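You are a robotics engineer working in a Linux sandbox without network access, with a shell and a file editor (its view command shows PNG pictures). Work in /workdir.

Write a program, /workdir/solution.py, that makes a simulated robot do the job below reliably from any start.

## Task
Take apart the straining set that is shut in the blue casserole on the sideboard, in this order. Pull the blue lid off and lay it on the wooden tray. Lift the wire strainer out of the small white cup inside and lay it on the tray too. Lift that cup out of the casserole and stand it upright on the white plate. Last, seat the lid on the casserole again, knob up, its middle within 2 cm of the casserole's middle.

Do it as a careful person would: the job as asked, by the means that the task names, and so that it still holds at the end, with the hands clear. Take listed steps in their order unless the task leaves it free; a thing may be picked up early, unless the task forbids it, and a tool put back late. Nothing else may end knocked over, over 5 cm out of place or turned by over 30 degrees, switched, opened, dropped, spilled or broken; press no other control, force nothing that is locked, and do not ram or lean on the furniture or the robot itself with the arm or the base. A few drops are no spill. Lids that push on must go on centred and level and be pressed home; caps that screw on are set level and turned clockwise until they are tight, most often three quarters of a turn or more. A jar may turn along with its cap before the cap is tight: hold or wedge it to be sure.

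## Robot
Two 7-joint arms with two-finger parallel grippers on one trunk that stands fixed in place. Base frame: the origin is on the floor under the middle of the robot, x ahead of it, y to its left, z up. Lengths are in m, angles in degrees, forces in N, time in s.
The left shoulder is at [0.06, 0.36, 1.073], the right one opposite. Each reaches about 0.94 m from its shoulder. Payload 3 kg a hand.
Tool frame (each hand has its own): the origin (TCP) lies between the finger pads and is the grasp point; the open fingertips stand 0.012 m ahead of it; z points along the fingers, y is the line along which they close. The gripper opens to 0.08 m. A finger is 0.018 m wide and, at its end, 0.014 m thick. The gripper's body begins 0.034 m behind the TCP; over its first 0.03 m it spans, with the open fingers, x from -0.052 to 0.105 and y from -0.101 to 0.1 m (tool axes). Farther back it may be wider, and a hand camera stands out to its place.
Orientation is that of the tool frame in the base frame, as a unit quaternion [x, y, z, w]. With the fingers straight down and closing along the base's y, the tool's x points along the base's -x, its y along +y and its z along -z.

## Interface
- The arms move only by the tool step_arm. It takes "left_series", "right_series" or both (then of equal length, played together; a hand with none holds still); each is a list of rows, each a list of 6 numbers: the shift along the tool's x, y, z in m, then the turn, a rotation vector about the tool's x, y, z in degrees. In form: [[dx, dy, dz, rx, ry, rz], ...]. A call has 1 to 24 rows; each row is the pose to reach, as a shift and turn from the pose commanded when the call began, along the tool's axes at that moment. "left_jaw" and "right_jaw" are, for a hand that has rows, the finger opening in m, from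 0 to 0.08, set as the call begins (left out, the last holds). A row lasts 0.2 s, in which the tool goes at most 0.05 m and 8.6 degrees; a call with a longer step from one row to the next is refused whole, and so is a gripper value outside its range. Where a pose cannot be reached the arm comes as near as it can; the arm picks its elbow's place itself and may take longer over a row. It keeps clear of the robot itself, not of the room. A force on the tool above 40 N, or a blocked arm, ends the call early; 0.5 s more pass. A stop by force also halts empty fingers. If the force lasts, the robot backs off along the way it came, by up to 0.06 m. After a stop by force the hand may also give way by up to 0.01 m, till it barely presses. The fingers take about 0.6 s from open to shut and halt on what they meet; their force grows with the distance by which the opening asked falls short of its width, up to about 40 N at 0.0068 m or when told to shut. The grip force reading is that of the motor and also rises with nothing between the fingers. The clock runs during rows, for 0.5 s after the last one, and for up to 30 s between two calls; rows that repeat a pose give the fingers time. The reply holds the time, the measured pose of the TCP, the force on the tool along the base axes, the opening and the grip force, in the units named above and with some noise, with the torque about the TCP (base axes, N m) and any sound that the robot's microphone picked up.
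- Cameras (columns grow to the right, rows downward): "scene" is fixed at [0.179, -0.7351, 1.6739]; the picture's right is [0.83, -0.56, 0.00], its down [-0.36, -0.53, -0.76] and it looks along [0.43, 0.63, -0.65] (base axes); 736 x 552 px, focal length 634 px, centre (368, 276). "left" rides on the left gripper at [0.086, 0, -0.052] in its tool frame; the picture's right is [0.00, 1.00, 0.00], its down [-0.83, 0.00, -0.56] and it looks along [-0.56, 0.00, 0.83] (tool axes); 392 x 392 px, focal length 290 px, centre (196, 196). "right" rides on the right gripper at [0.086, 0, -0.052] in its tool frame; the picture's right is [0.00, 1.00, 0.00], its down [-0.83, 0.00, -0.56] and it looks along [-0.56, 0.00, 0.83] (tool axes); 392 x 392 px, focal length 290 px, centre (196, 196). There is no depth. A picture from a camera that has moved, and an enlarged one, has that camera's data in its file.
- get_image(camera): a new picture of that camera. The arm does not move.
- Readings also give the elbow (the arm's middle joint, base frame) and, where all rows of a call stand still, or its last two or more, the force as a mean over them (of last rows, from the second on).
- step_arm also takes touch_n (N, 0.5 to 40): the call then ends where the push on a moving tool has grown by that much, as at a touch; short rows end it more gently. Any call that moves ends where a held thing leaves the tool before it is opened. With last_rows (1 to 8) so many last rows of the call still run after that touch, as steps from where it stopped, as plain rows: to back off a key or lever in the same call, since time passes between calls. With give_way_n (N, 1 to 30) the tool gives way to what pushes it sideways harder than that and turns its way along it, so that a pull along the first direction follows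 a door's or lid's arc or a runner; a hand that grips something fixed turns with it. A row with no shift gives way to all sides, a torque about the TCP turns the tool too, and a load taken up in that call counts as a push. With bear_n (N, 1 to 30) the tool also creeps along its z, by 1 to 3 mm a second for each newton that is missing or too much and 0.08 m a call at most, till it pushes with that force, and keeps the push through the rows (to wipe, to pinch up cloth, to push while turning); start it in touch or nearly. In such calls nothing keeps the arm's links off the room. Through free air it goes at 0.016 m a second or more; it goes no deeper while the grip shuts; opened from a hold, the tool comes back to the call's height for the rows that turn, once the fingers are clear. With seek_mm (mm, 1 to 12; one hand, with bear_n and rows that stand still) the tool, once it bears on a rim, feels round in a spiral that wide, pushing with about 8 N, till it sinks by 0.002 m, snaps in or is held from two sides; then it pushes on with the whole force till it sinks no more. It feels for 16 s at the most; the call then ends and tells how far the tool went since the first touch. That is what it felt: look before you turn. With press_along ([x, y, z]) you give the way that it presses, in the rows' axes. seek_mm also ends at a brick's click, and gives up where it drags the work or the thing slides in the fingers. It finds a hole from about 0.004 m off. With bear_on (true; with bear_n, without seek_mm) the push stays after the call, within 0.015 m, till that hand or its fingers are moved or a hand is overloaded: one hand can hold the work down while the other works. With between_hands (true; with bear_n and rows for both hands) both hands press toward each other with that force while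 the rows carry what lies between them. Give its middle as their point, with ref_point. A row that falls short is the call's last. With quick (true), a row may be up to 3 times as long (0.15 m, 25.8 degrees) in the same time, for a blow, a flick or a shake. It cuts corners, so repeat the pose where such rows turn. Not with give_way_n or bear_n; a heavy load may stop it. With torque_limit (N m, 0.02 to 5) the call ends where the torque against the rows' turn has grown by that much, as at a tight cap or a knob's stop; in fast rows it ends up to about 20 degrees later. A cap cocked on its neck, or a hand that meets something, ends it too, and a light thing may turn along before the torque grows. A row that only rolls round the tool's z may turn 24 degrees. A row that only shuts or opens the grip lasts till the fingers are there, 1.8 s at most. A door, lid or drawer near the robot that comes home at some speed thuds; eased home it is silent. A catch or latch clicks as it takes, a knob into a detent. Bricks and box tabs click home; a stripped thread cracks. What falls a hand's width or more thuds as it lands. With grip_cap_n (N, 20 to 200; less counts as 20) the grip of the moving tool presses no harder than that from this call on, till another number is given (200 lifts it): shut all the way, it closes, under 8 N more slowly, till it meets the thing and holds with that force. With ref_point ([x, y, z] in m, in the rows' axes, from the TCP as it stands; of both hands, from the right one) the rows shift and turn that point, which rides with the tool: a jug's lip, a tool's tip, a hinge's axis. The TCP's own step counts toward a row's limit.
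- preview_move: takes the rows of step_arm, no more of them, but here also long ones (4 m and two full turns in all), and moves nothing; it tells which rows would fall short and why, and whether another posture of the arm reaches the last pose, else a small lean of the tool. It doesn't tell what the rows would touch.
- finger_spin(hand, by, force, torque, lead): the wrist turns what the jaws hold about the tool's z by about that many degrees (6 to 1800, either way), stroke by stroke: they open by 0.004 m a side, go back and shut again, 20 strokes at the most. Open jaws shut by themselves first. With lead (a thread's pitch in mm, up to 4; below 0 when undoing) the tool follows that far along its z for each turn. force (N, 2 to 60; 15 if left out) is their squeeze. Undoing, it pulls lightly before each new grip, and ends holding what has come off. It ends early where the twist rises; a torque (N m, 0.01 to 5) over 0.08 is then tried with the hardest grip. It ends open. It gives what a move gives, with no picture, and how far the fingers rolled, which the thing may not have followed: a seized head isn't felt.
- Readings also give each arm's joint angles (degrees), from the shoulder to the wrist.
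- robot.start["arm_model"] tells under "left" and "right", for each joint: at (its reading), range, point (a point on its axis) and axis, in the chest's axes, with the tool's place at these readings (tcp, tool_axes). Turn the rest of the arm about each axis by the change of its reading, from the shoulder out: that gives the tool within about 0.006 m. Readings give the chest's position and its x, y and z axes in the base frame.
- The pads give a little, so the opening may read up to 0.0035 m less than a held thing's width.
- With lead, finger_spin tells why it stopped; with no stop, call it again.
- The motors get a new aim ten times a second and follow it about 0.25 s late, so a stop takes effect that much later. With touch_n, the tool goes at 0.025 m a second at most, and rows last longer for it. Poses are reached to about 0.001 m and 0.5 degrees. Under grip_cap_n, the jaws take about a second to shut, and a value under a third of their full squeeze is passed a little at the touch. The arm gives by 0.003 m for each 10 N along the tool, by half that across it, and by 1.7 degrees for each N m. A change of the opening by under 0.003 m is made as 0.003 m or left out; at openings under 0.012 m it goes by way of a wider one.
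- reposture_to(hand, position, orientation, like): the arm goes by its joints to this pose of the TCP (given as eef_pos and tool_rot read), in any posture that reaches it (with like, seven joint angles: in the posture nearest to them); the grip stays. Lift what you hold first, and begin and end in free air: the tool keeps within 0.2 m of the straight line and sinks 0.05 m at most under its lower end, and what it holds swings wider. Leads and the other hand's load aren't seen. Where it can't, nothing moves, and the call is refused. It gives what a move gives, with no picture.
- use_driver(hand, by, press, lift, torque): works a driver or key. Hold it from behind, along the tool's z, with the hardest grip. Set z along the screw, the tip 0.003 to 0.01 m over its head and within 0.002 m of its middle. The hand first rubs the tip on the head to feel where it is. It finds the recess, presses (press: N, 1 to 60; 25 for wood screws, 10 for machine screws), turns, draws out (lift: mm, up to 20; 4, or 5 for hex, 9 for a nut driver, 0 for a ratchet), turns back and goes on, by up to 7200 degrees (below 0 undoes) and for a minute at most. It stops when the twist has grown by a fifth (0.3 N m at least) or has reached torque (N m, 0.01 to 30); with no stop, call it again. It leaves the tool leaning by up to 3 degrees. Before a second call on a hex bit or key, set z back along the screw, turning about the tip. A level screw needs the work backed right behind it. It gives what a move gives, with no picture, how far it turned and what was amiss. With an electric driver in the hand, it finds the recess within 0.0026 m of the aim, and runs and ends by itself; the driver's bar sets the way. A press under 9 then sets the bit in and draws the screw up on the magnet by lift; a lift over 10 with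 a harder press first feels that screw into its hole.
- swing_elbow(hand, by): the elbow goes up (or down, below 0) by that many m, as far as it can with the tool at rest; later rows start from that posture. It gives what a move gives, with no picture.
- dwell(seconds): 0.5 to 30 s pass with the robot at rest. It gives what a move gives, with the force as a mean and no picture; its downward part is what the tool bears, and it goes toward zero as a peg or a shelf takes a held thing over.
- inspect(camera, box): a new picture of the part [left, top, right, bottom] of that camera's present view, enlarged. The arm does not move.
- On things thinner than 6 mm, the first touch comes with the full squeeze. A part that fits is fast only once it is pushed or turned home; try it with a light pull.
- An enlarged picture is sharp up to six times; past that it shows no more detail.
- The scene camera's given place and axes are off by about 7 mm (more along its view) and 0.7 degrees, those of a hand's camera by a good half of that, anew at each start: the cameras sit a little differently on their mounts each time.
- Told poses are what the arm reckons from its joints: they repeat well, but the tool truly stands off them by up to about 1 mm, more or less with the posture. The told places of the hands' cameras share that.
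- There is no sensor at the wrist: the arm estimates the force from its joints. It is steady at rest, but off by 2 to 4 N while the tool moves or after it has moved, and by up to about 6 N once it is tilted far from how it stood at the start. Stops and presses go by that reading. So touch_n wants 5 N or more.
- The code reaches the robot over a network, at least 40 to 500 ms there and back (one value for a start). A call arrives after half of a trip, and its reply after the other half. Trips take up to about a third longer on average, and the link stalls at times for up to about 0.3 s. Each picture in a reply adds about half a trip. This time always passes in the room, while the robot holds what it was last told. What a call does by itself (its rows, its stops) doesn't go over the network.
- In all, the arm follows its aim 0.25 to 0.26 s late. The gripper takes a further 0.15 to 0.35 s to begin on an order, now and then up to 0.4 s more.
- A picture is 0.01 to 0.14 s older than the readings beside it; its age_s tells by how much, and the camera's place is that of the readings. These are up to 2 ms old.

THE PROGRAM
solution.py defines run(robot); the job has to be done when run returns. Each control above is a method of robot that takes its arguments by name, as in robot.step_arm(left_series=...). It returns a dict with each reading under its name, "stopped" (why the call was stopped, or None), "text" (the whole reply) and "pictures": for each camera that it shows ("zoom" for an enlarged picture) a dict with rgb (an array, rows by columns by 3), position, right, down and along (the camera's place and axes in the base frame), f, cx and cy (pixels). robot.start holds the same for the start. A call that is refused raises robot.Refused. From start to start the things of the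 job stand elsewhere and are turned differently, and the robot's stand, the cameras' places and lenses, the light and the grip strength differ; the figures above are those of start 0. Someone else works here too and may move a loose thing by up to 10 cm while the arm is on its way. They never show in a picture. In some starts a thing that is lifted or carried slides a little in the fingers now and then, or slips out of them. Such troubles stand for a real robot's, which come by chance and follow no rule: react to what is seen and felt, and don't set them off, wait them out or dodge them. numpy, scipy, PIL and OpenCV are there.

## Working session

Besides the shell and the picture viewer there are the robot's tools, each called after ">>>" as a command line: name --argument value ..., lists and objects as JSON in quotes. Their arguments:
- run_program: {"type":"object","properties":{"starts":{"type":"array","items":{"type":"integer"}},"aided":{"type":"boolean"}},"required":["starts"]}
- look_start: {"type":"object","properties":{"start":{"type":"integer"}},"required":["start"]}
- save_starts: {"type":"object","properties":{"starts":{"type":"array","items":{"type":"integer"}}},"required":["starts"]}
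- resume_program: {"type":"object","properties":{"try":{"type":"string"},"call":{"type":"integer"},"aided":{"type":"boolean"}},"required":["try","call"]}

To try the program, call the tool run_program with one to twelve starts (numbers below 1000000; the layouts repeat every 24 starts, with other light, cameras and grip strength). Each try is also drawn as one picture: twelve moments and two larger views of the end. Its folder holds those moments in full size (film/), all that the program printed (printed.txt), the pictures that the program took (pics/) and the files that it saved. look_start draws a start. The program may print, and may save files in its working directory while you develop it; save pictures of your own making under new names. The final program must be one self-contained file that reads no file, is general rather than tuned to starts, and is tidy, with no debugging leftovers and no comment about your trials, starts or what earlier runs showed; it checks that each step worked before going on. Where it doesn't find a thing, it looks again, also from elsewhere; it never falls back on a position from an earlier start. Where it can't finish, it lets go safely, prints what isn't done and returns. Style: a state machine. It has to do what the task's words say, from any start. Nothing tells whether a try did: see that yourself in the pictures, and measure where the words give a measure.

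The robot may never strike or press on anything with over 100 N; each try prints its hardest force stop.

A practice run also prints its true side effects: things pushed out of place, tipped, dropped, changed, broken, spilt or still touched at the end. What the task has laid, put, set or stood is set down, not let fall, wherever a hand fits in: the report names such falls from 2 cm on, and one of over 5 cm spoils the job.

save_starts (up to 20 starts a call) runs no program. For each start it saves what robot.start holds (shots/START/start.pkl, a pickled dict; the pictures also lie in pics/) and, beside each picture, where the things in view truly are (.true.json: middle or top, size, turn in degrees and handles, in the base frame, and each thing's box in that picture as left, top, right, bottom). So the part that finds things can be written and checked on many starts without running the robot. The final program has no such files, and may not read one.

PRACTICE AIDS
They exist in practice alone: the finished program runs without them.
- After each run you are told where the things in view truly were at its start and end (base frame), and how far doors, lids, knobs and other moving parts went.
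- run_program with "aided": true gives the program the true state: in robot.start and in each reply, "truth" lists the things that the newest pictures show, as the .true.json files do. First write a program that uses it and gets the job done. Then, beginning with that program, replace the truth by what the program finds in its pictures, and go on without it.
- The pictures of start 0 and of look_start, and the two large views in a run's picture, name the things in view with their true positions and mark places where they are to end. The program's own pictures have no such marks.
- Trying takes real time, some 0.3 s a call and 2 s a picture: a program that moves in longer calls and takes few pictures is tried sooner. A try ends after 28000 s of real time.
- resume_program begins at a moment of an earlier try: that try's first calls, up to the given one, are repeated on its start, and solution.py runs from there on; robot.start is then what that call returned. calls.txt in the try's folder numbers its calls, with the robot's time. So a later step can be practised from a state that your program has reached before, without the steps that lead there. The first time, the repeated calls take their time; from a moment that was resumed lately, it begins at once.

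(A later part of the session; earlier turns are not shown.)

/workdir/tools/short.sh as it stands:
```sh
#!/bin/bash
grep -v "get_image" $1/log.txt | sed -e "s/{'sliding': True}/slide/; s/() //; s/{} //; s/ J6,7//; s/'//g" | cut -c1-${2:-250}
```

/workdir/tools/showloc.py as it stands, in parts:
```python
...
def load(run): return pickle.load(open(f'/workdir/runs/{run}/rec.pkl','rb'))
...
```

View /workdir/view/m.png

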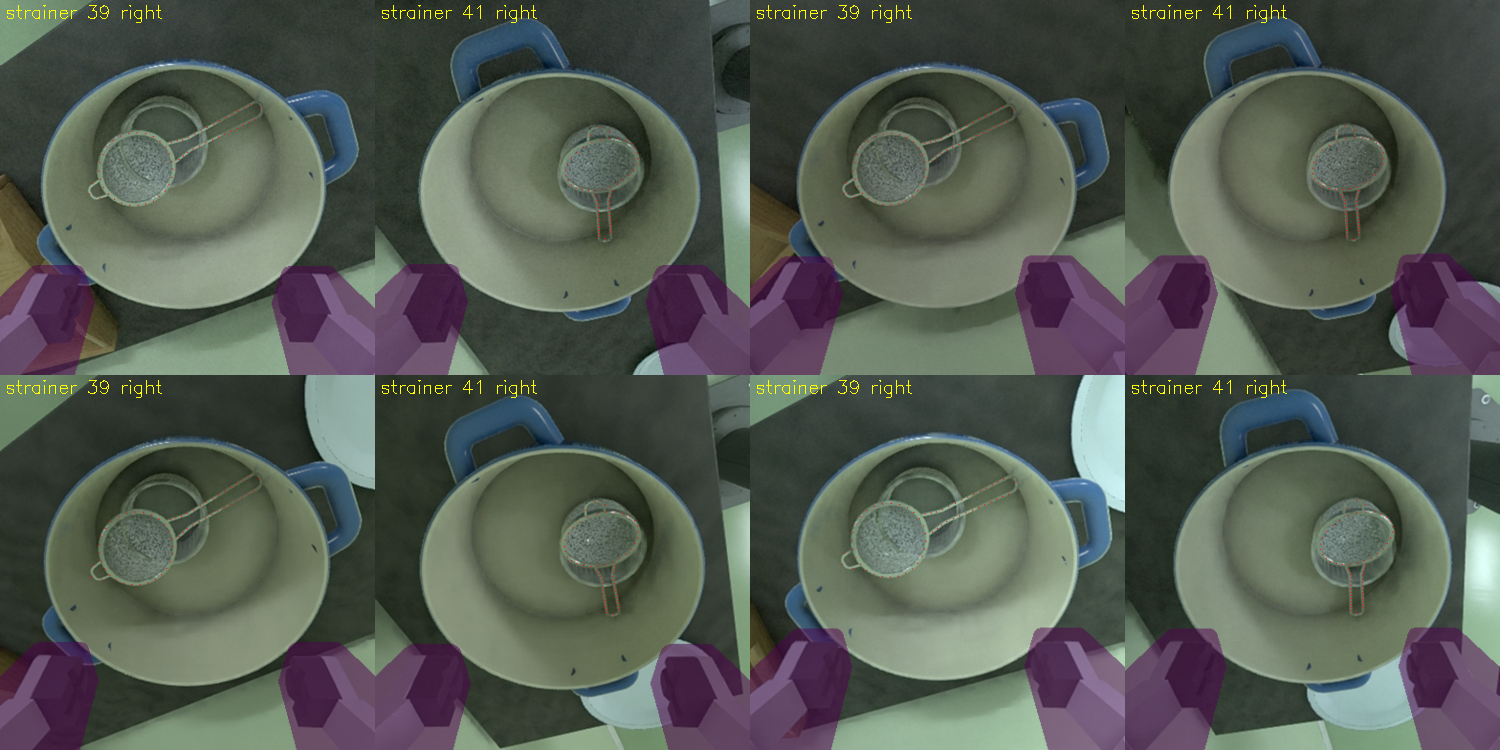

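```bash
cd /workdir && for s in 11 12; do echo "start $s"; bash tools/short.sh runs/011_start$s 400 | awk '/== LOOK lay the strainer/{f=1} f' | grep "touch_n\|jaw: 0.0}\|TROUBLE grasp\|plan\|LOCATE cup\|w 0.0[01]" | sed 's/ T \[[^]]*\]//; s/release.*//; s/views.*->//; s/score.*true/true/; s/ g \([0-9]*\) \[[^]]*\]/ g \1/; s/{touch_n: 7.0}/T/' | cut -c1-135 | tail -14; done; grep -h -o '"name": "tea strainer".*' -m1 -r runs/011_start9/pics/*.true.json 2>/dev/null | head -1 | cut -c1-300; python3 - <<'E'
import pickle
R=pickle.load(open('/workdir/runs/011_start9/rec.pkl','rb'))
print([t for t in R['views'][39]['truth'] if t['name']=='tea strainer'])
E
grep -n "== LOOK lay the strainer" -B1 runs/011_start9/log.txt | head -3 | cut -c1-80; grep -A14 -m1 "== LOOK lay the strainer" runs/011_start9/log.txt | grep "#" | cut -c1-40
```

```text
start 11
  plan right cost 22.8 hold [0.0580 0.0000 0.0030 | 177.6 5.5 155.9] grasp [0.5184 -0.1540 0.8846 | -98.8 -18.1 159.9] 
  #109 t214.7 right rows 21 T pos [0.5242, -0.1567, 0.9039] F [1.2, -0.7, -1.5] w 0.0315 g 0 
  #110 t217.1 right rows 11 T pos [0.5216, -0.1551, 0.895] F [0.2, -1.2, -1.4] w 0.0315 g 0 STOP row 8 (right hand): the force on the t
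  #111 t219.0 right rows 6 T pos [0.518, -0.1547, 0.8861] F [0.7, -2.3, 2.0] w 0.0314 g 0 
  #113 t221.8 right rows 5 {right_jaw: 0.0} pos [0.5181, -0.1539, 0.8851] F [0.5, -0.3, -0.8] w 0.0030 g 37 
!! TROUBLE grasp Trouble(the strainer is not in the fingers)
  #115 t224.5 right rows 3 pos [0.5243, -0.1565, 0.9041] F [1.0, -1.2, -2.0] w 0.0030 g 37 
  #116 t226.5 right rows 5 pos [0.524, -0.1559, 1.0054] F [0.9, 0.0, -1.5] w 0.0030 g 37 
  LOCATE cup  ok [0.5202 -0.1885 0.8720 | 0.0 0.0 0.0] true [0.52, -0.189, 0.849] [0.826, 0.872] tilt 0 err 0.2 0.5 0.2s
  LOCATE cup  ok [0.5186 -0.1873 0.8780 | 90.0 12.0 0.0] true [0.52, -0.189, 0.849] [0.826, 0.872] tilt 0 err -1.4 1.7 0.2s
  LOCATE cup  ok [0.5206 -0.1884 0.8720 | 0.0 0.0 0.0] true [0.52, -0.189, 0.849] [0.826, 0.872] tilt 0 err 0.6 0.6 0.2s
  LOCATE cup  ok [0.5206 -0.1880 0.8720 | 0.0 0.0 0.0] true [0.52, -0.189, 0.849] [0.826, 0.872] tilt 0 err 0.6 1.0 0.3s
  LOCATE cup  ok [0.5195 -0.1865 0.8780 | 90.0 12.0 0.0] true [0.52, -0.189, 0.849] [0.826, 0.872] tilt 0 err -0.5 2.5 0.3s
  LOCATE cup  ok [0.5206 -0.1882 0.8720 | 0.0 0.0 0.0] true [0.52, -0.189, 0.849] [0.826, 0.872] tilt 0 err 0.6 0.8 0.3s
start 12
!! TROUBLE grasp Trouble(the hand met something on its way to the strainer)
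  LOCATE cup  ok [0.4629 -0.1232 0.8720 | 0.0 0.0 0.0] true [0.464, -0.122, 0.849] [0.826, 0.872] tilt 0 err -1.1 -1.2 0.3s
  plan right cost 7.7 hold [0.0580 0.0000 0.0030 | 171.3 15.8 150.8] grasp [0.4657 -0.0956 0.8857 | -102.3 -7.6 159.6] 
  #136 t280.5 right rows 21 T pos [0.4722, -0.0973, 0.9045] F [-1.7, -1.7, -0.9] w 0.0319 g 0 
  #137 t284.1 right rows 10 T pos [0.4661, -0.095, 0.8849] F [-2.3, -2.7, 1.2] w 0.0319 g 0 
  #139 t286.8 right rows 5 {right_jaw: 0.0} pos [0.4659, -0.0949, 0.8845] F [-2.3, -2.0, -0.1] w 0.0031 g 34 
!! TROUBLE grasp Trouble(the strainer is not in the fingers)
  #141 t289.5 right rows 3 pos [0.472, -0.0969, 0.9038] F [-2.1, 2.0, -0.2] w 0.0031 g 33 
  #142 t291.2 right rows 5 pos [0.4718, -0.0962, 1.005] F [-0.1, -0.8, -1.3] w 0.0031 g 34 
  LOCATE cup  ok [0.4697 -0.1262 0.8720 | 0.0 0.0 0.0] true [0.471, -0.127, 0.849] [0.826, 0.872] tilt 0 err -1.3 0.8 0.3s
  LOCATE cup  ok [0.4698 -0.1259 0.8720 | 0.0 0.0 0.0] true [0.471, -0.127, 0.849] [0.826, 0.872] tilt 0 err -1.2 1.1 0.2s
  LOCATE cup  ok [0.4700 -0.1261 0.8720 | 0.0 0.0 0.0] true [0.471, -0.127, 0.849] [0.826, 0.872] tilt 0 err -1.0 0.9 0.2s
  LOCATE cup  ok [0.4698 -0.1261 0.8720 | 0.0 0.0 0.0] true [0.471, -0.127, 0.849] [0.826, 0.872] tilt 0 err -1.2 0.9 0.3s
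  LOCATE cup  ok [0.4704 -0.1263 0.8720 | 0.0 0.0 0.0] true [0.471, -0.127, 0.849] [0.826, 0.872] tilt 0 err -0.6 0.7 0.2s
[{'name': 'tea strainer', 'centre': [0.57, -0.122, 0.884], 'size': [0.184, 0.065, 0.047], 'yaw': -98.0, 'tilt': 9, 'foot_top_z': [0.845, 0.923], 'handles': [[0.575, -0.084, 0.868]]}]
162-  layout {'lid': '[0.6307 -0.6488 0.8371 | 44.9 -0.1 -0.2]', 'casserole': '[
163:== LOOK lay the strainer on the tray t=140
--
  #86 t144.2 right rows 14 {} pos [0.566
  #87 get_image {'camera': 'right'}
  #88 t147.2 right rows 8 {} pos [0.5612
  #89 get_image {'camera': 'right'}
  #90 t149.4 right rows 8 {} pos [0.5944
  #91 get_image {'camera': 'right'}
  #92 t156.2 right rows 5 {'right_jaw': 
  #93 t157.8 right rows 4 {} pos [0.5708
  #94 get_image {'camera': 'right'}
```

```bash
cd /workdir && wc -l src/*.py && cat src/1_geometry.py src/2_things.py
```

```text
  127 src/1_geometry.py
  161 src/2_things.py
  269 src/3_sight.py
  105 src/4_hand.py
  299 src/5_plan.py
  129 src/6_body.py
  320 src/7_job.py
 1410 total
"""Take the straining set out of the blue casserole and shut the casserole again.

A state machine (class Job) does the four transfers in turn: the lid to the tray, the
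strainer to the tray, the cup to the plate, the lid back on the casserole. Things are
found by fitting their outlines to the pictures; grips and set-down places are chosen
for reach and for the hand's clearance; every transfer is checked by grip, touch and
sight, and done again if it did not work.

Lengths are in m, angles in degrees, forces in N. A pose is a 4 x 4 matrix in the base
frame, and most functions take whole stacks of poses.
"""
from contextlib import suppress
from dataclasses import dataclass, field
from enum import Enum, auto
from itertools import product

import cv2
import numpy as np
from scipy.optimize import least_squares
from scipy.spatial import ConvexHull
from scipy.spatial.transform import Rotation


# ------------------------------------------------------------------------ geometry

def shift(x=0.0, y=0.0, z=0.0):
    """Pure translations; the arguments broadcast."""
    offset = np.stack(np.broadcast_arrays(x, y, z), -1)
    poses = np.tile(np.eye(4), offset.shape[:-1] + (1, 1))
    poses[..., :3, 3] = offset
    return poses


def turn(x=0.0, y=0.0, z=0.0):
    """Pure rotations by a rotation vector; the arguments broadcast."""
    vector = np.stack(np.broadcast_arrays(x, y, z), -1).astype(float)
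    poses = np.tile(np.eye(4), vector.shape[:-1] + (1, 1))
    matrices = Rotation.from_rotvec(vector.reshape(-1, 3), degrees=True).as_matrix()
    poses[..., :3, :3] = matrices.reshape(vector.shape + (3,))
    return poses


def make_pose(position, rotation):
    pose = shift(*position)
    pose[:3, :3] = rotation.as_matrix()
    return pose


def nudge(poses, steps):
    """Poses shifted along the base axes and turned about their own, by rows of six."""
    steps = np.moveaxis(steps, -1, 0)
    return shift(*steps[:3]) @ poses @ turn(*steps[3:])


def raised(poses, height):
    return shift(z=height) @ poses


def inverse(poses):
    return np.linalg.inv(poses)


def place_of(poses):
    return poses[..., :3, 3]


def transform(poses, points):
    return points @ np.swapaxes(poses[..., :3, :3], -1, -2) + poses[..., None, :3, 3]


def rotation_vector(pose):
    return Rotation.from_matrix(pose[:3, :3]).as_rotvec(degrees=True)


def lean_of(poses):
    """Angle between a pose's z axis and the vertical."""
    return np.degrees(np.arccos(np.clip(poses[..., 2, 2], -1, 1)))


def gap_xy(a, b):
    return np.linalg.norm(place_of(a)[..., :2] - place_of(b)[..., :2], axis=-1)


def dot(a, b):
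    return (a * b).sum(-1)


def unit(vectors):
    return vectors / np.maximum(np.linalg.norm(vectors, axis=-1, keepdims=True), 1e-9)


def wrap(angle, middle=0.0):
    return (angle - middle + 180) % 360 - 180 + middle


def ramp(value, zero, one):
    return np.clip((value - zero) / (one - zero), 0, 1)


def grid(*axes):
    """All combinations of the given values, as one flat array for each axis."""
    return [values.ravel() for values in np.meshgrid(*axes, indexing="ij")]


def span(half, step):
    count = int(round(half / step))
    return np.arange(-count, count + 1) * step


def circle(radius, z=0.0, count=48):
    """Points and tangents of a circle about the z axis."""
    angle = np.linspace(0, 2 * np.pi, count, endpoint=False)
    cos, sin = np.cos(angle), np.sin(angle)
    return np.c_[radius * cos, radius * sin, np.full(count, z)], np.c_[-sin, cos, 0 * cos]


def line(start, end, count):
    """Points and tangents along a straight edge."""
    start, end = np.array(start, float), np.array(end, float)
    share = (np.arange(count)[:, None] + 0.5) / count
    return start + share * (end - start), np.tile(unit(end - start), (count, 1))


def box(xs, ys, zs):
    return np.array(list(product(xs, ys, zs)), float)


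# -------------------------------------------------------------------------- things

TOP = 0.82                  # height of the sideboard's top
POT_RIM = 0.111             # heights over the sideboard's top
POT_FLOOR = 0.006
TRAY_FLOOR = 0.009
PLATE_RIM = 0.020
PLATE_FLOOR = 0.004
TRAY_INSIDE = np.array([0.219, 0.144])      # half length and half width within the walls
LID_RADIUS = 0.1224
LID_SKIRT = 0.0095          # the lid's rim over its lowest edge
LID_SEATED = 0.0025         # the lid's rim over the casserole's when it is shut
KNOB_GRIP = 0.040           # where the knob is gripped, over the lid's rim
CUP_HEIGHT = 0.046
CUP_WALL = 0.0425           # radius of the middle of the cup's wall
CUP_GRIP = 0.007            # how far under its rim the wall is gripped
SIEVE_RING = 0.0335
SIEVE_GRIPS = (0.058, 0.08, 0.1)        # places on the handle, from the middle of the ring
SIEVE_LENGTH = 0.14         # from the middle of the ring to the end of the handle
SIEVE_DEPTH = 0.037         # the ring's middle over a flat top that the strainer lies on
SIEVE_PITCH = 13.0          # slope of the handle when it lies there
SIEVE_SIDE = 77.0           # its roll when it lies on its side


@dataclass
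class Shape:
    """A thing's outline, colours and solid parts, in its own frame."""
    curves: list            # (points, tangents[, direction from which they are seen])
    patches: list           # (points, colour, weight)
    coarse: float           # widest and narrowest blur of its edges in the search
    fine: float
    rings: list             # solids: (inner radius, outer radius, top)
    blocks: list = field(default_factory=list)      # (x, y, half x, half y, top)
    border: str = None      # if given, only edges at the border of that colour count

    def __post_init__(self):
        self.round = not self.blocks
        self.points = np.concatenate([curve[0] for curve in self.curves])
        self.tangents = np.concatenate([curve[1] for curve in self.curves])
        self.facing = np.concatenate([np.tile(curve[2] if len(curve) > 2 else (0, 0, 0),
                                              (len(curve[0]), 1)) for curve in self.curves])

    def misfit(self, pose, other):
        """How far the outline at one pose lies from that at the other, at the most."""
        if self.round:
            other = other @ turn(z=rotation_vector(inverse(other) @ pose)[2])
        apart = transform(pose, self.points) - transform(other, self.points)
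        return np.linalg.norm(apart, axis=1).max()

    def distance(self, pose, points, flat=False):
        """From base-frame points to the solids; with flat, as seen from above."""
        x, y, z = np.moveaxis(transform(inverse(pose), points), -1, 0)
        radius = np.hypot(x, y)
        parts = [(np.maximum(inner - radius, radius - outer), top)
                 for inner, outer, top in self.rings]
        parts += [(np.maximum(abs(x - bx) - half_x, abs(y - by) - half_y), top)
                  for bx, by, half_x, half_y, top in self.blocks]
        nearest = np.inf
        for beside, top in parts:
            above = -1.0 if flat else z - top
            outside = np.hypot(np.maximum(beside, 0), np.maximum(above, 0))
            nearest = np.minimum(nearest, outside + np.minimum(np.maximum(beside, above), 0))
        return nearest


def tray_shape():
    """Origin under the middle of the floor, x along the long side."""
    length, width, side, end = 0.23, 0.155, 0.044, 0.062
    curves, blocks = [], []
    for s in (-1, 1):
        curves += [
            (*line((-length, s * width, 0), (length, s * width, 0), 20), (0, s, 0)),
            (*line((-length, s * width, side), (length, s * width, side), 20), (0, -s, 0)),
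            (*line((s * length, -width, 0), (s * length, width, 0), 16), (s, 0, 0)),
            (*line((s * length, -0.07, end), (s * length, 0.07, end), 8), (-s, 0, 0))]
        curves += [(*line((s * length, t * 0.075, end), (s * length, t * width, side), 4),
                    (-s, 0, 0)) for t in (-1, 1)]
        blocks += [(0, s * 0.1495, length, 0.0055, side), (s * 0.2245, 0, 0.0055, width, end)]
    inside = np.r_[box(span(0.2, 0.1), (-0.149, 0.149), (0.006, side - 0.006)),
                   box((-0.224, 0.224), (-0.13, 0.13), (0.006, side - 0.004)),
                   box((-0.224, 0.224), (-0.06, 0, 0.06), (0.006, end - 0.006))]
    around = np.r_[box(span(0.2, 0.1), (-0.2, 0.2), [0.02]),
                   box((-0.28, 0.28), (-0.11, 0, 0.11), [0.02])]
    return Shape(curves, [(inside, "wood", 1.5), (around, "wood", -1.5)], 0.012, 0.001, [],
                 blocks + [(0, 0, length, width, TRAY_FLOOR)], "wood")


def strainer_shape():
    """Origin in the middle of the ring, x along the handle, z out of the bowl."""
    curves = [circle(SIEVE_RING, count=28), line((-0.0465, -0.005, 0), (-0.0465, 0.005, 0), 1),
              line((SIEVE_LENGTH, -0.004, 0), (SIEVE_LENGTH, 0.004, 0), 1)]
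    for s in (-1, 1):
        curves += [line((0.037, s * 0.0097, 0), (0.053, s * 0.006, 0), 3),
                   line((0.053, s * 0.006, 0), (0.133, s * 0.008, 0), 11),
                   line((-0.044, s * 0.0075, 0), (-0.037, s * 0.0075, 0), 1)]
    return Shape(curves, [(circle(0.013, -0.012, 8)[0], "mesh", 0.5)], 0.004, 0.0016,
                 [(-1, 0.036, 0.002)], [(0.046, 0, 0.095, 0.01, 0.002)])


# Round things have their origin in the middle of the rim.
SHAPES = {
    "lid": Shape([circle(LID_RADIUS, count=72), circle(0.0198, 0.0455, 12)],
                 [(np.r_[circle(0.06, 0.015, 8)[0], circle(0.1, 0.006, 16)[0]], "blue", 1.0),
                  (circle(0.008, 0.05, 4)[0], "blue", -0.4)], 0.01, 0.0007,
                 [(-1, 0.123, 0.01), (-1, 0.09, 0.017), (-1, 0.055, 0.023), (-1, 0.021, 0.052)]),
    "casserole": Shape([circle(0.12, count=72)],
                       [(circle(0.09, 0, 16)[0], "blue", -0.5),
                        (circle(0.1, 0, 16)[0], "dark", -0.5)], 0.01, 0.0008,
                       [(0.114, 0.155, 0), (-1, 0.12, POT_FLOOR - POT_RIM)]),
    "plate": Shape([circle(0.105, count=60)],
                   [(np.r_[circle(0.06, -0.01, 6)[0], circle(0.09, 0, 12)[0]], "white", 1.0),
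                    (circle(0.125, 0, 16)[0], "dark", 0.7)], 0.01, 0.0007,
                   [(0.075, 0.105, 0.001), (-1, 0.1, PLATE_FLOOR - PLATE_RIM)]),
    "cup": Shape([circle(CUP_WALL)], [], 0.004, 0.002,
                 [(0.04, 0.045, 0.002), (-1, 0.045, -0.038)]),
    "tray": tray_shape(),
    "strainer": strainer_shape(),
}

# How each thing may lie: (height over the sideboard's top, slope, roll).
STANCES = {
    "lid": [(POT_RIM + LID_SEATED, 0, 0), (TRAY_FLOOR + LID_SKIRT, 0, 0),
            (0.04, 10, 0), (0.075, 20, 0), (POT_RIM, 12, 0)],
    "casserole": [(POT_RIM, 0, 0)],
    "plate": [(PLATE_RIM, 0, 0)],
    "cup": [(POT_FLOOR + CUP_HEIGHT, 0, 0), (0.058, 12, 0)],
    "tray": [(0, 0, 0)],
    "strainer": [(0.085, 21, 0), (0.07, 12, 0), (0.055, 0, 0), (TRAY_FLOOR + 0.002, 0, 180)]
    + [(TRAY_FLOOR + SIEVE_DEPTH, SIEVE_PITCH, roll) for roll in (0, -SIEVE_SIDE, SIEVE_SIDE)],
}
# How far the things that are carried reach below their outline.
BELOW = {"lid": 0.004, "cup": CUP_HEIGHT, "strainer": 0.025}
# The leeway of a search, as the six numbers of nudge().
FREEDOM = {
    "lid": np.array([0.012, 0.012, 0.008, 4, 4, 0]),
    "casserole": np.array([0.012, 0.012, 0, 0, 0, 0]),
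    "plate": np.array([0.012, 0.012, 0, 0, 0, 0]),
    "cup": np.array([0.004, 0.004, 0.003, 2, 2, 0]),
    "tray": np.array([0.02, 0.02, 0, 0, 0, 7]),
    "strainer": np.array([0.005, 0.005, 0.005, 5, 5, 4]),
}
SLIDING = np.array([1, 1, 0, 0, 0, 1])      # the part of that leeway that keeps it level
SETTLING = np.array([0.002, 0.002, 0.001, 0.5, 0.5, 0.5])   # leeway of a thing that has stayed


def bulk_of(name):
    """Points round a thing that is carried."""
    return np.r_[SHAPES[name].points, SHAPES[name].points - (0, 0, BELOW[name])]


def stances(name, place):
    """The poses that a thing may have at that place."""
    poses = []
    for height, slope, roll in STANCES[name]:
        step = {"tray": 15, "strainer": 8}.get(name, 45 if slope else 360)
        headings = np.arange(0, 180 if name == "tray" else 360, step)
        poses.append(shift(*place[:2], TOP + height) @ turn(z=headings) @ turn(y=slope)
                     @ turn(x=roll))
    return np.concatenate(poses)
```

```bash
cd /workdir && cat src/3_sight.py
```

```text
# --------------------------------------------------------------------------- sight

MOUNT_LEEWAY = np.array([0.003, 0.003, 0.006, 0.3, 0.3, 0.3])   # of a hand's camera
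# The least likeness and support at which a thing counts as found.
CONVINCING = {"lid": (0.6, 0.6), "casserole": (0.2, 0.7), "plate": (1.2, 0.6),
              "cup": (0.25, 0.5), "tray": (0.7, 0.5), "strainer": (0.45, 0.55)}
LEAST_SEEN = 0.25           # of a thing's outline, summed over the views


class View:
    """One picture, with its camera and the image measures that outlines are fitted to."""

    def __init__(self, camera, picture, mounts):
        self.camera = camera
        self.mounts = mounts        # by camera: how it truly sits against what is told
        axes = np.array([picture["right"], picture["down"], picture["along"]]).T
        self.told = make_pose(picture["position"], Rotation.from_matrix(axes))
        self.focal = picture["f"]
        self.centre = np.array([picture["cx"], picture["cy"]], np.float32) - 0.5
        self.rgb = picture["rgb"]
        self.free = np.ones(self.rgb.shape[:2], np.float32)
        self.cache = {}

        tone = cv2.GaussianBlur(np.sqrt(self.rgb / np.float32(255)), (0, 0), 0.8)
        dx = cv2.Sobel(tone, cv2.CV_32F, 1, 0) / 8
        dy = cv2.Sobel(tone, cv2.CV_32F, 0, 1) / 8
        self.energy = (dx * dx + dy * dy).sum(-1)
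        self.grain = 6 * float(np.quantile(self.energy, 0.4)) + 2e-5
        # Edge directions as doubled angles, so that both flanks of a wire agree.
        self.direction = np.dstack([(dy * dy - dx * dx).sum(-1), -2 * (dx * dy).sum(-1)])

    @property
    def pose(self):
        return self.told @ self.mounts[self.camera]

    def pixels(self, points):
        """Picture places of points in the camera's frame; far off for those behind it."""
        depth = points[..., 2:]
        places = self.centre + self.focal * points[..., :2] / np.maximum(depth, 0.01)
        return np.where(depth > 0.01, places, np.float32(-1e4))

    def hide(self, points, radius):
        """Leave out of all fits what lies behind a convex body about these points."""
        local = transform(inverse(self.pose), points)
        local = local[local[:, 2] > 0.02]
        if len(local):
            spread = (local[:, None] + circle(radius, count=12)[0]).reshape(-1, 3)
            outline = cv2.convexHull(self.pixels(spread).clip(-3e4, 3e4).astype(np.int32))
            cv2.fillConvexPoly(self.free, outline, 0.0)

    def colour(self, name):
        """How much each pixel is of that kind, from 0 to 1, and whether it is free."""
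        if name not in self.cache:
            smooth = cv2.GaussianBlur(self.rgb.astype(np.float32), (0, 0), 2)
            red, green, blue = np.moveaxis(np.log(smooth + 4), -1, 0)
            if name == "blue":
                share = ramp(blue - red, 0.45, 0.65) * ramp(blue - green, 0.02, 0.14)
            elif name == "wood":
                share = ramp(red - blue, 0.28, 0.45) * ramp(red - green, -0.14, -0.04)
            elif name == "white":
                share = ramp(green, 4.2, 4.6) * ramp(abs(blue - green + 0.05), 0.24, 0.14)
            elif name == "dark":
                share = ramp(green, 4.3, 3.9)
            else:
                aligned = np.linalg.norm(cv2.GaussianBlur(self.direction, (0, 0), 3), axis=-1)
                jumbled = cv2.GaussianBlur(self.energy, (0, 0), 3) - aligned
                share = ramp(jumbled / self.grain, 0.5, 3.0)
            self.cache[name] = np.dstack([share, self.free]).astype(np.float32)
        return self.cache[name]

    def edges(self, blur, distance, border, even):
        """The edge field, blurred by so many metres at that distance, and what is free.

        With a border, only edges round that colour count; with even, faint and strong alike.
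        """
        level = max(round(2 * np.log2(blur * self.focal / max(distance, 0.05))), -1)
        if (level, border, even) not in self.cache:
            sigma = 2 ** (level / 2)
            power = self.energy + self.grain
            scale = max(1.0, sigma / 2) / power if even else 1 / np.sqrt(power * self.grain)
            if border:
                step = cv2.morphologyEx(self.colour(border)[..., 0], cv2.MORPH_GRADIENT,
                                        np.ones((9, 9), np.uint8))
                scale = scale * ramp(step, 0.1, 0.5)
            flow = cv2.GaussianBlur(self.direction * (scale * self.free)[..., None], (0, 0), sigma)
            self.cache[level, border, even] = np.dstack([flow, self.free]).astype(np.float32)
        return self.cache[level, border, even]


def sample(image, places):
    places = places.astype(np.float32)
    return cv2.remap(image, places[..., 0], places[..., 1], cv2.INTER_LINEAR)


def outline_in(view, shape, poses, every=1):
    """Picture places and directions of a shape's outline, and which of it faces the camera."""
    local = (inverse(view.pose) @ poses).astype(np.float32)
    turned = np.swapaxes(local[..., :3, :3], -1, -2)
    points = transform(local, shape.points[::every].astype(np.float32))
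    tangents = shape.tangents[::every].astype(np.float32) @ turned
    facing = (shape.facing[::every].astype(np.float32) @ turned * points).sum(-1) <= 0
    along = unit(tangents[..., :2] * points[..., 2:] - points[..., :2] * tangents[..., 2:])
    return view.pixels(points), along, facing


def agreement(flow, along):
    """How well the sampled edge field runs along the given directions."""
    x, y = along[..., 0], along[..., 1]
    return flow[..., 0] * (x * x - y * y) + flow[..., 1] * 2 * x * y


def distance_from(view, poses):
    return float(np.median(np.linalg.norm(place_of(poses) - place_of(view.pose), axis=-1)))


def likeness(shape, poses, views, blur, every=1):
    """For each pose, how much the pictures look as if the shape stood there."""
    if len(poses) > 8000:
        return np.concatenate([likeness(shape, part, views, blur, every)
                               for part in np.array_split(poses, len(poses) // 4000)])
    found, seen = 0.0, 0.15 * len(shape.points[::every])
    for view in views:
        places, along, facing = outline_in(view, shape, poses, every)
        flow = sample(view.edges(blur, distance_from(view, poses), shape.border, True), places)
        found = found + (np.minimum(agreement(flow, along), 0.9) * facing).sum(-1)
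        seen = seen + (np.maximum(flow[..., 2], 0.25) * facing).sum(-1)
    score = found / seen
    for points, colour, weight in shape.patches:
        found, seen = 0.0, 0.15 * len(points)
        for view in views:
            local = (inverse(view.pose) @ poses).astype(np.float32)
            share = sample(view.colour(colour), view.pixels(transform(local, points)))
            found = found + (share[..., 0] * share[..., 1]).sum(-1)
            seen = seen + share[..., 1].sum(-1)
        score = score + weight * found / seen
    return score


def nearest_edges(view, shape, pose, reach):
    """For each outline point, the best edge across it within so many pixels (more close up)."""
    places, along, facing = outline_in(view, shape, pose)
    across = np.c_[-along[:, 1], along[:, 0]]
    distance = distance_from(view, pose)
    offsets = span(reach * max(1.0, 0.25 / max(distance, 0.08)) + 0.5, 0.5)
    flow = sample(view.edges(shape.fine, distance, shape.border, False),
                  places[:, None] + offsets[:, None] * across[:, None])
    strength = agreement(flow, along[:, None])
    best = strength[:, 1:-1].argmax(1) + 1
    before, peak, after = (strength[np.arange(len(best)), best + k] for k in (-1, 0, 1))
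    offset = offsets[best] + 0.25 * (before - after) / np.minimum(before - 2 * peak + after, -1e-6)
    seen = facing & (flow[..., 2].min(1) > 0.99)
    good = seen & (peak > 0.35) & (peak >= np.maximum(before, after))
    return places + offset[:, None] * across, across, good, seen


def solve(sightings, mounts=None):
    """Least-squares fit of outlines to matched edges; returns the poses.

    A sighting is (shape, pose, freedom, matches), and a match is (view, its nearest_edges).
    If the cameras' mounts are given, these are fitted too.
    """
    cameras = list(mounts or ())
    leeway = np.array([sighting[2] for sighting in sightings]
                      + [MOUNT_LEEWAY * (2 if name == "scene" else 1) for name in cameras])
    loose = leeway > 0

    def poses_for(values):
        steps = np.zeros(leeway.shape)
        steps[loose] = values * leeway[loose]
        for camera, step in zip(cameras, steps[len(sightings):]):
            mounts[camera] = nudge(np.eye(4), step)
        return [nudge(sighting[1], step) for sighting, step in zip(sightings, steps)]

    def misfit(values):
        errors = [np.zeros(0)]
        for pose, (shape, _, _, matches) in zip(poses_for(values), sightings):
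            for view, (target, across, good, _) in matches:
                places = view.pixels(transform(inverse(view.pose) @ pose, shape.points))
                errors.append(dot(places - target, across)[good])
        errors = np.concatenate(errors)
        return np.r_[values, 0.7 * np.sign(errors) * np.sqrt(np.log1p((errors / 0.7) ** 2))]

    return poses_for(least_squares(misfit, np.zeros(loose.sum()), max_nfev=40, ftol=1e-4).x)


def fit(shape, pose, freedom, views):
    """Draw a pose that is nearly right onto the edges."""
    for reach in (4, 2.5, 2):
        matches = [(view, nearest_edges(view, shape, pose, reach)) for view in views]
        pose = solve([(shape, pose, freedom, matches)])[0]
    return pose


def support(shape, pose, views):
    """The share of the visible outline that lies on edges, and how much of it is visible."""
    matches = [nearest_edges(view, shape, pose, 2) for view in views]
    good = sum(match[2].sum() for match in matches)
    seen = sum(match[3].sum() for match in matches)
    return good / max(seen, 1), seen / len(shape.points)


def search(shape, seeds, freedom, views, keep=6):
    """The pose near one of the seeds that matches the pictures best, and its likeness."""
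    random = np.random.default_rng(0)
    scores = likeness(shape, seeds, views, shape.coarse, every=2)
    best = []
    while len(best) < keep and scores.max() > -np.inf:
        best.append(seeds[scores.argmax()])
        apart = np.linalg.norm(place_of(seeds) - place_of(best[-1]), axis=-1)
        scores[apart < 3 * shape.coarse] = -np.inf
    best = np.array(best)
    for scale in np.geomspace(1, 0.12, 9):
        steps = random.normal(size=(len(best), 120, 6)) * freedom * scale
        steps[:, 0] = 0
        tries = nudge(best[:, None], steps)
        blur = max(shape.coarse * scale, shape.fine, 0.002)
        scores = likeness(shape, tries.reshape(-1, 4, 4), views, blur).reshape(len(best), -1)
        best = tries[np.arange(len(best)), scores.argmax(1)]
    return best[scores.max(1).argmax()], scores.max()


def locate(name, views, guesses, radius, sliding=False, rough=False, slack=0.0):
    """The thing's pose within that radius of one of the guesses, or None if it isn't seen.

    With sliding it keeps the guess's height and slope, but for the slack; with rough, the
    cameras need not agree.
    """
    shape, freedom = SHAPES[name], FREEDOM[name] * (SLIDING if sliding else 1) + slack
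    x, y = grid(*[span(radius, 1.5 * freedom[0])] * 2)
    near = np.hypot(x, y) <= radius + freedom[0]
    seeds = (shift(x[near], y[near])[:, None] @ guesses).reshape(-1, 4, 4)
    pose, score = search(shape, seeds, freedom, views)
    pose = fit(shape, pose, freedom, views)
    share, seen = support(shape, pose, views)
    for view in views:
        view.cache.clear()
    least_score, least_share = CONVINCING[name]
    found = score >= least_score and seen >= LEAST_SEEN and (rough or share >= least_share)
    return pose if found else None


def adjust_cameras(guesses, views, mounts):
    """Fit the cameras' mounts and the poses of the named things to many views at once.

    Returns the poses by name, or None if the pictures do not agree.
    """
    sightings = []
    for name, guess in guesses.items():
        shape, matches = SHAPES[name], []
        for view in views:
            seeming = locate(name, [view], guess[None], 0.06, sliding=True,
                             slack=np.array([0, 0, 0.008, 0.7, 0.7, 0]))
            if seeming is not None and support(shape, seeming, [view])[0] > 0.7:
                matches.append((view, nearest_edges(view, shape, seeming, 2)))
        if len(matches) < 2:
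            return None
        sightings.append((shape, guess, 2 * FREEDOM[name] * SLIDING, matches))
    for _ in range(2):
        sightings = [(shape, pose, freedom, [(view, nearest_edges(view, shape, pose, 2.5))
                                             for view, _ in matches])
                     for pose, (shape, _, freedom, matches)
                     in zip(solve(sightings, mounts), sightings)]
    for (shape, pose, _, matches), camera in product(sightings, mounts):
        share, seen = support(shape, pose, [view for view, _ in matches if view.camera == camera])
        if seen > 0.8 and share < 0.55:
            return None
    return {name: sighting[1] for name, sighting in zip(guesses, sightings)}
```

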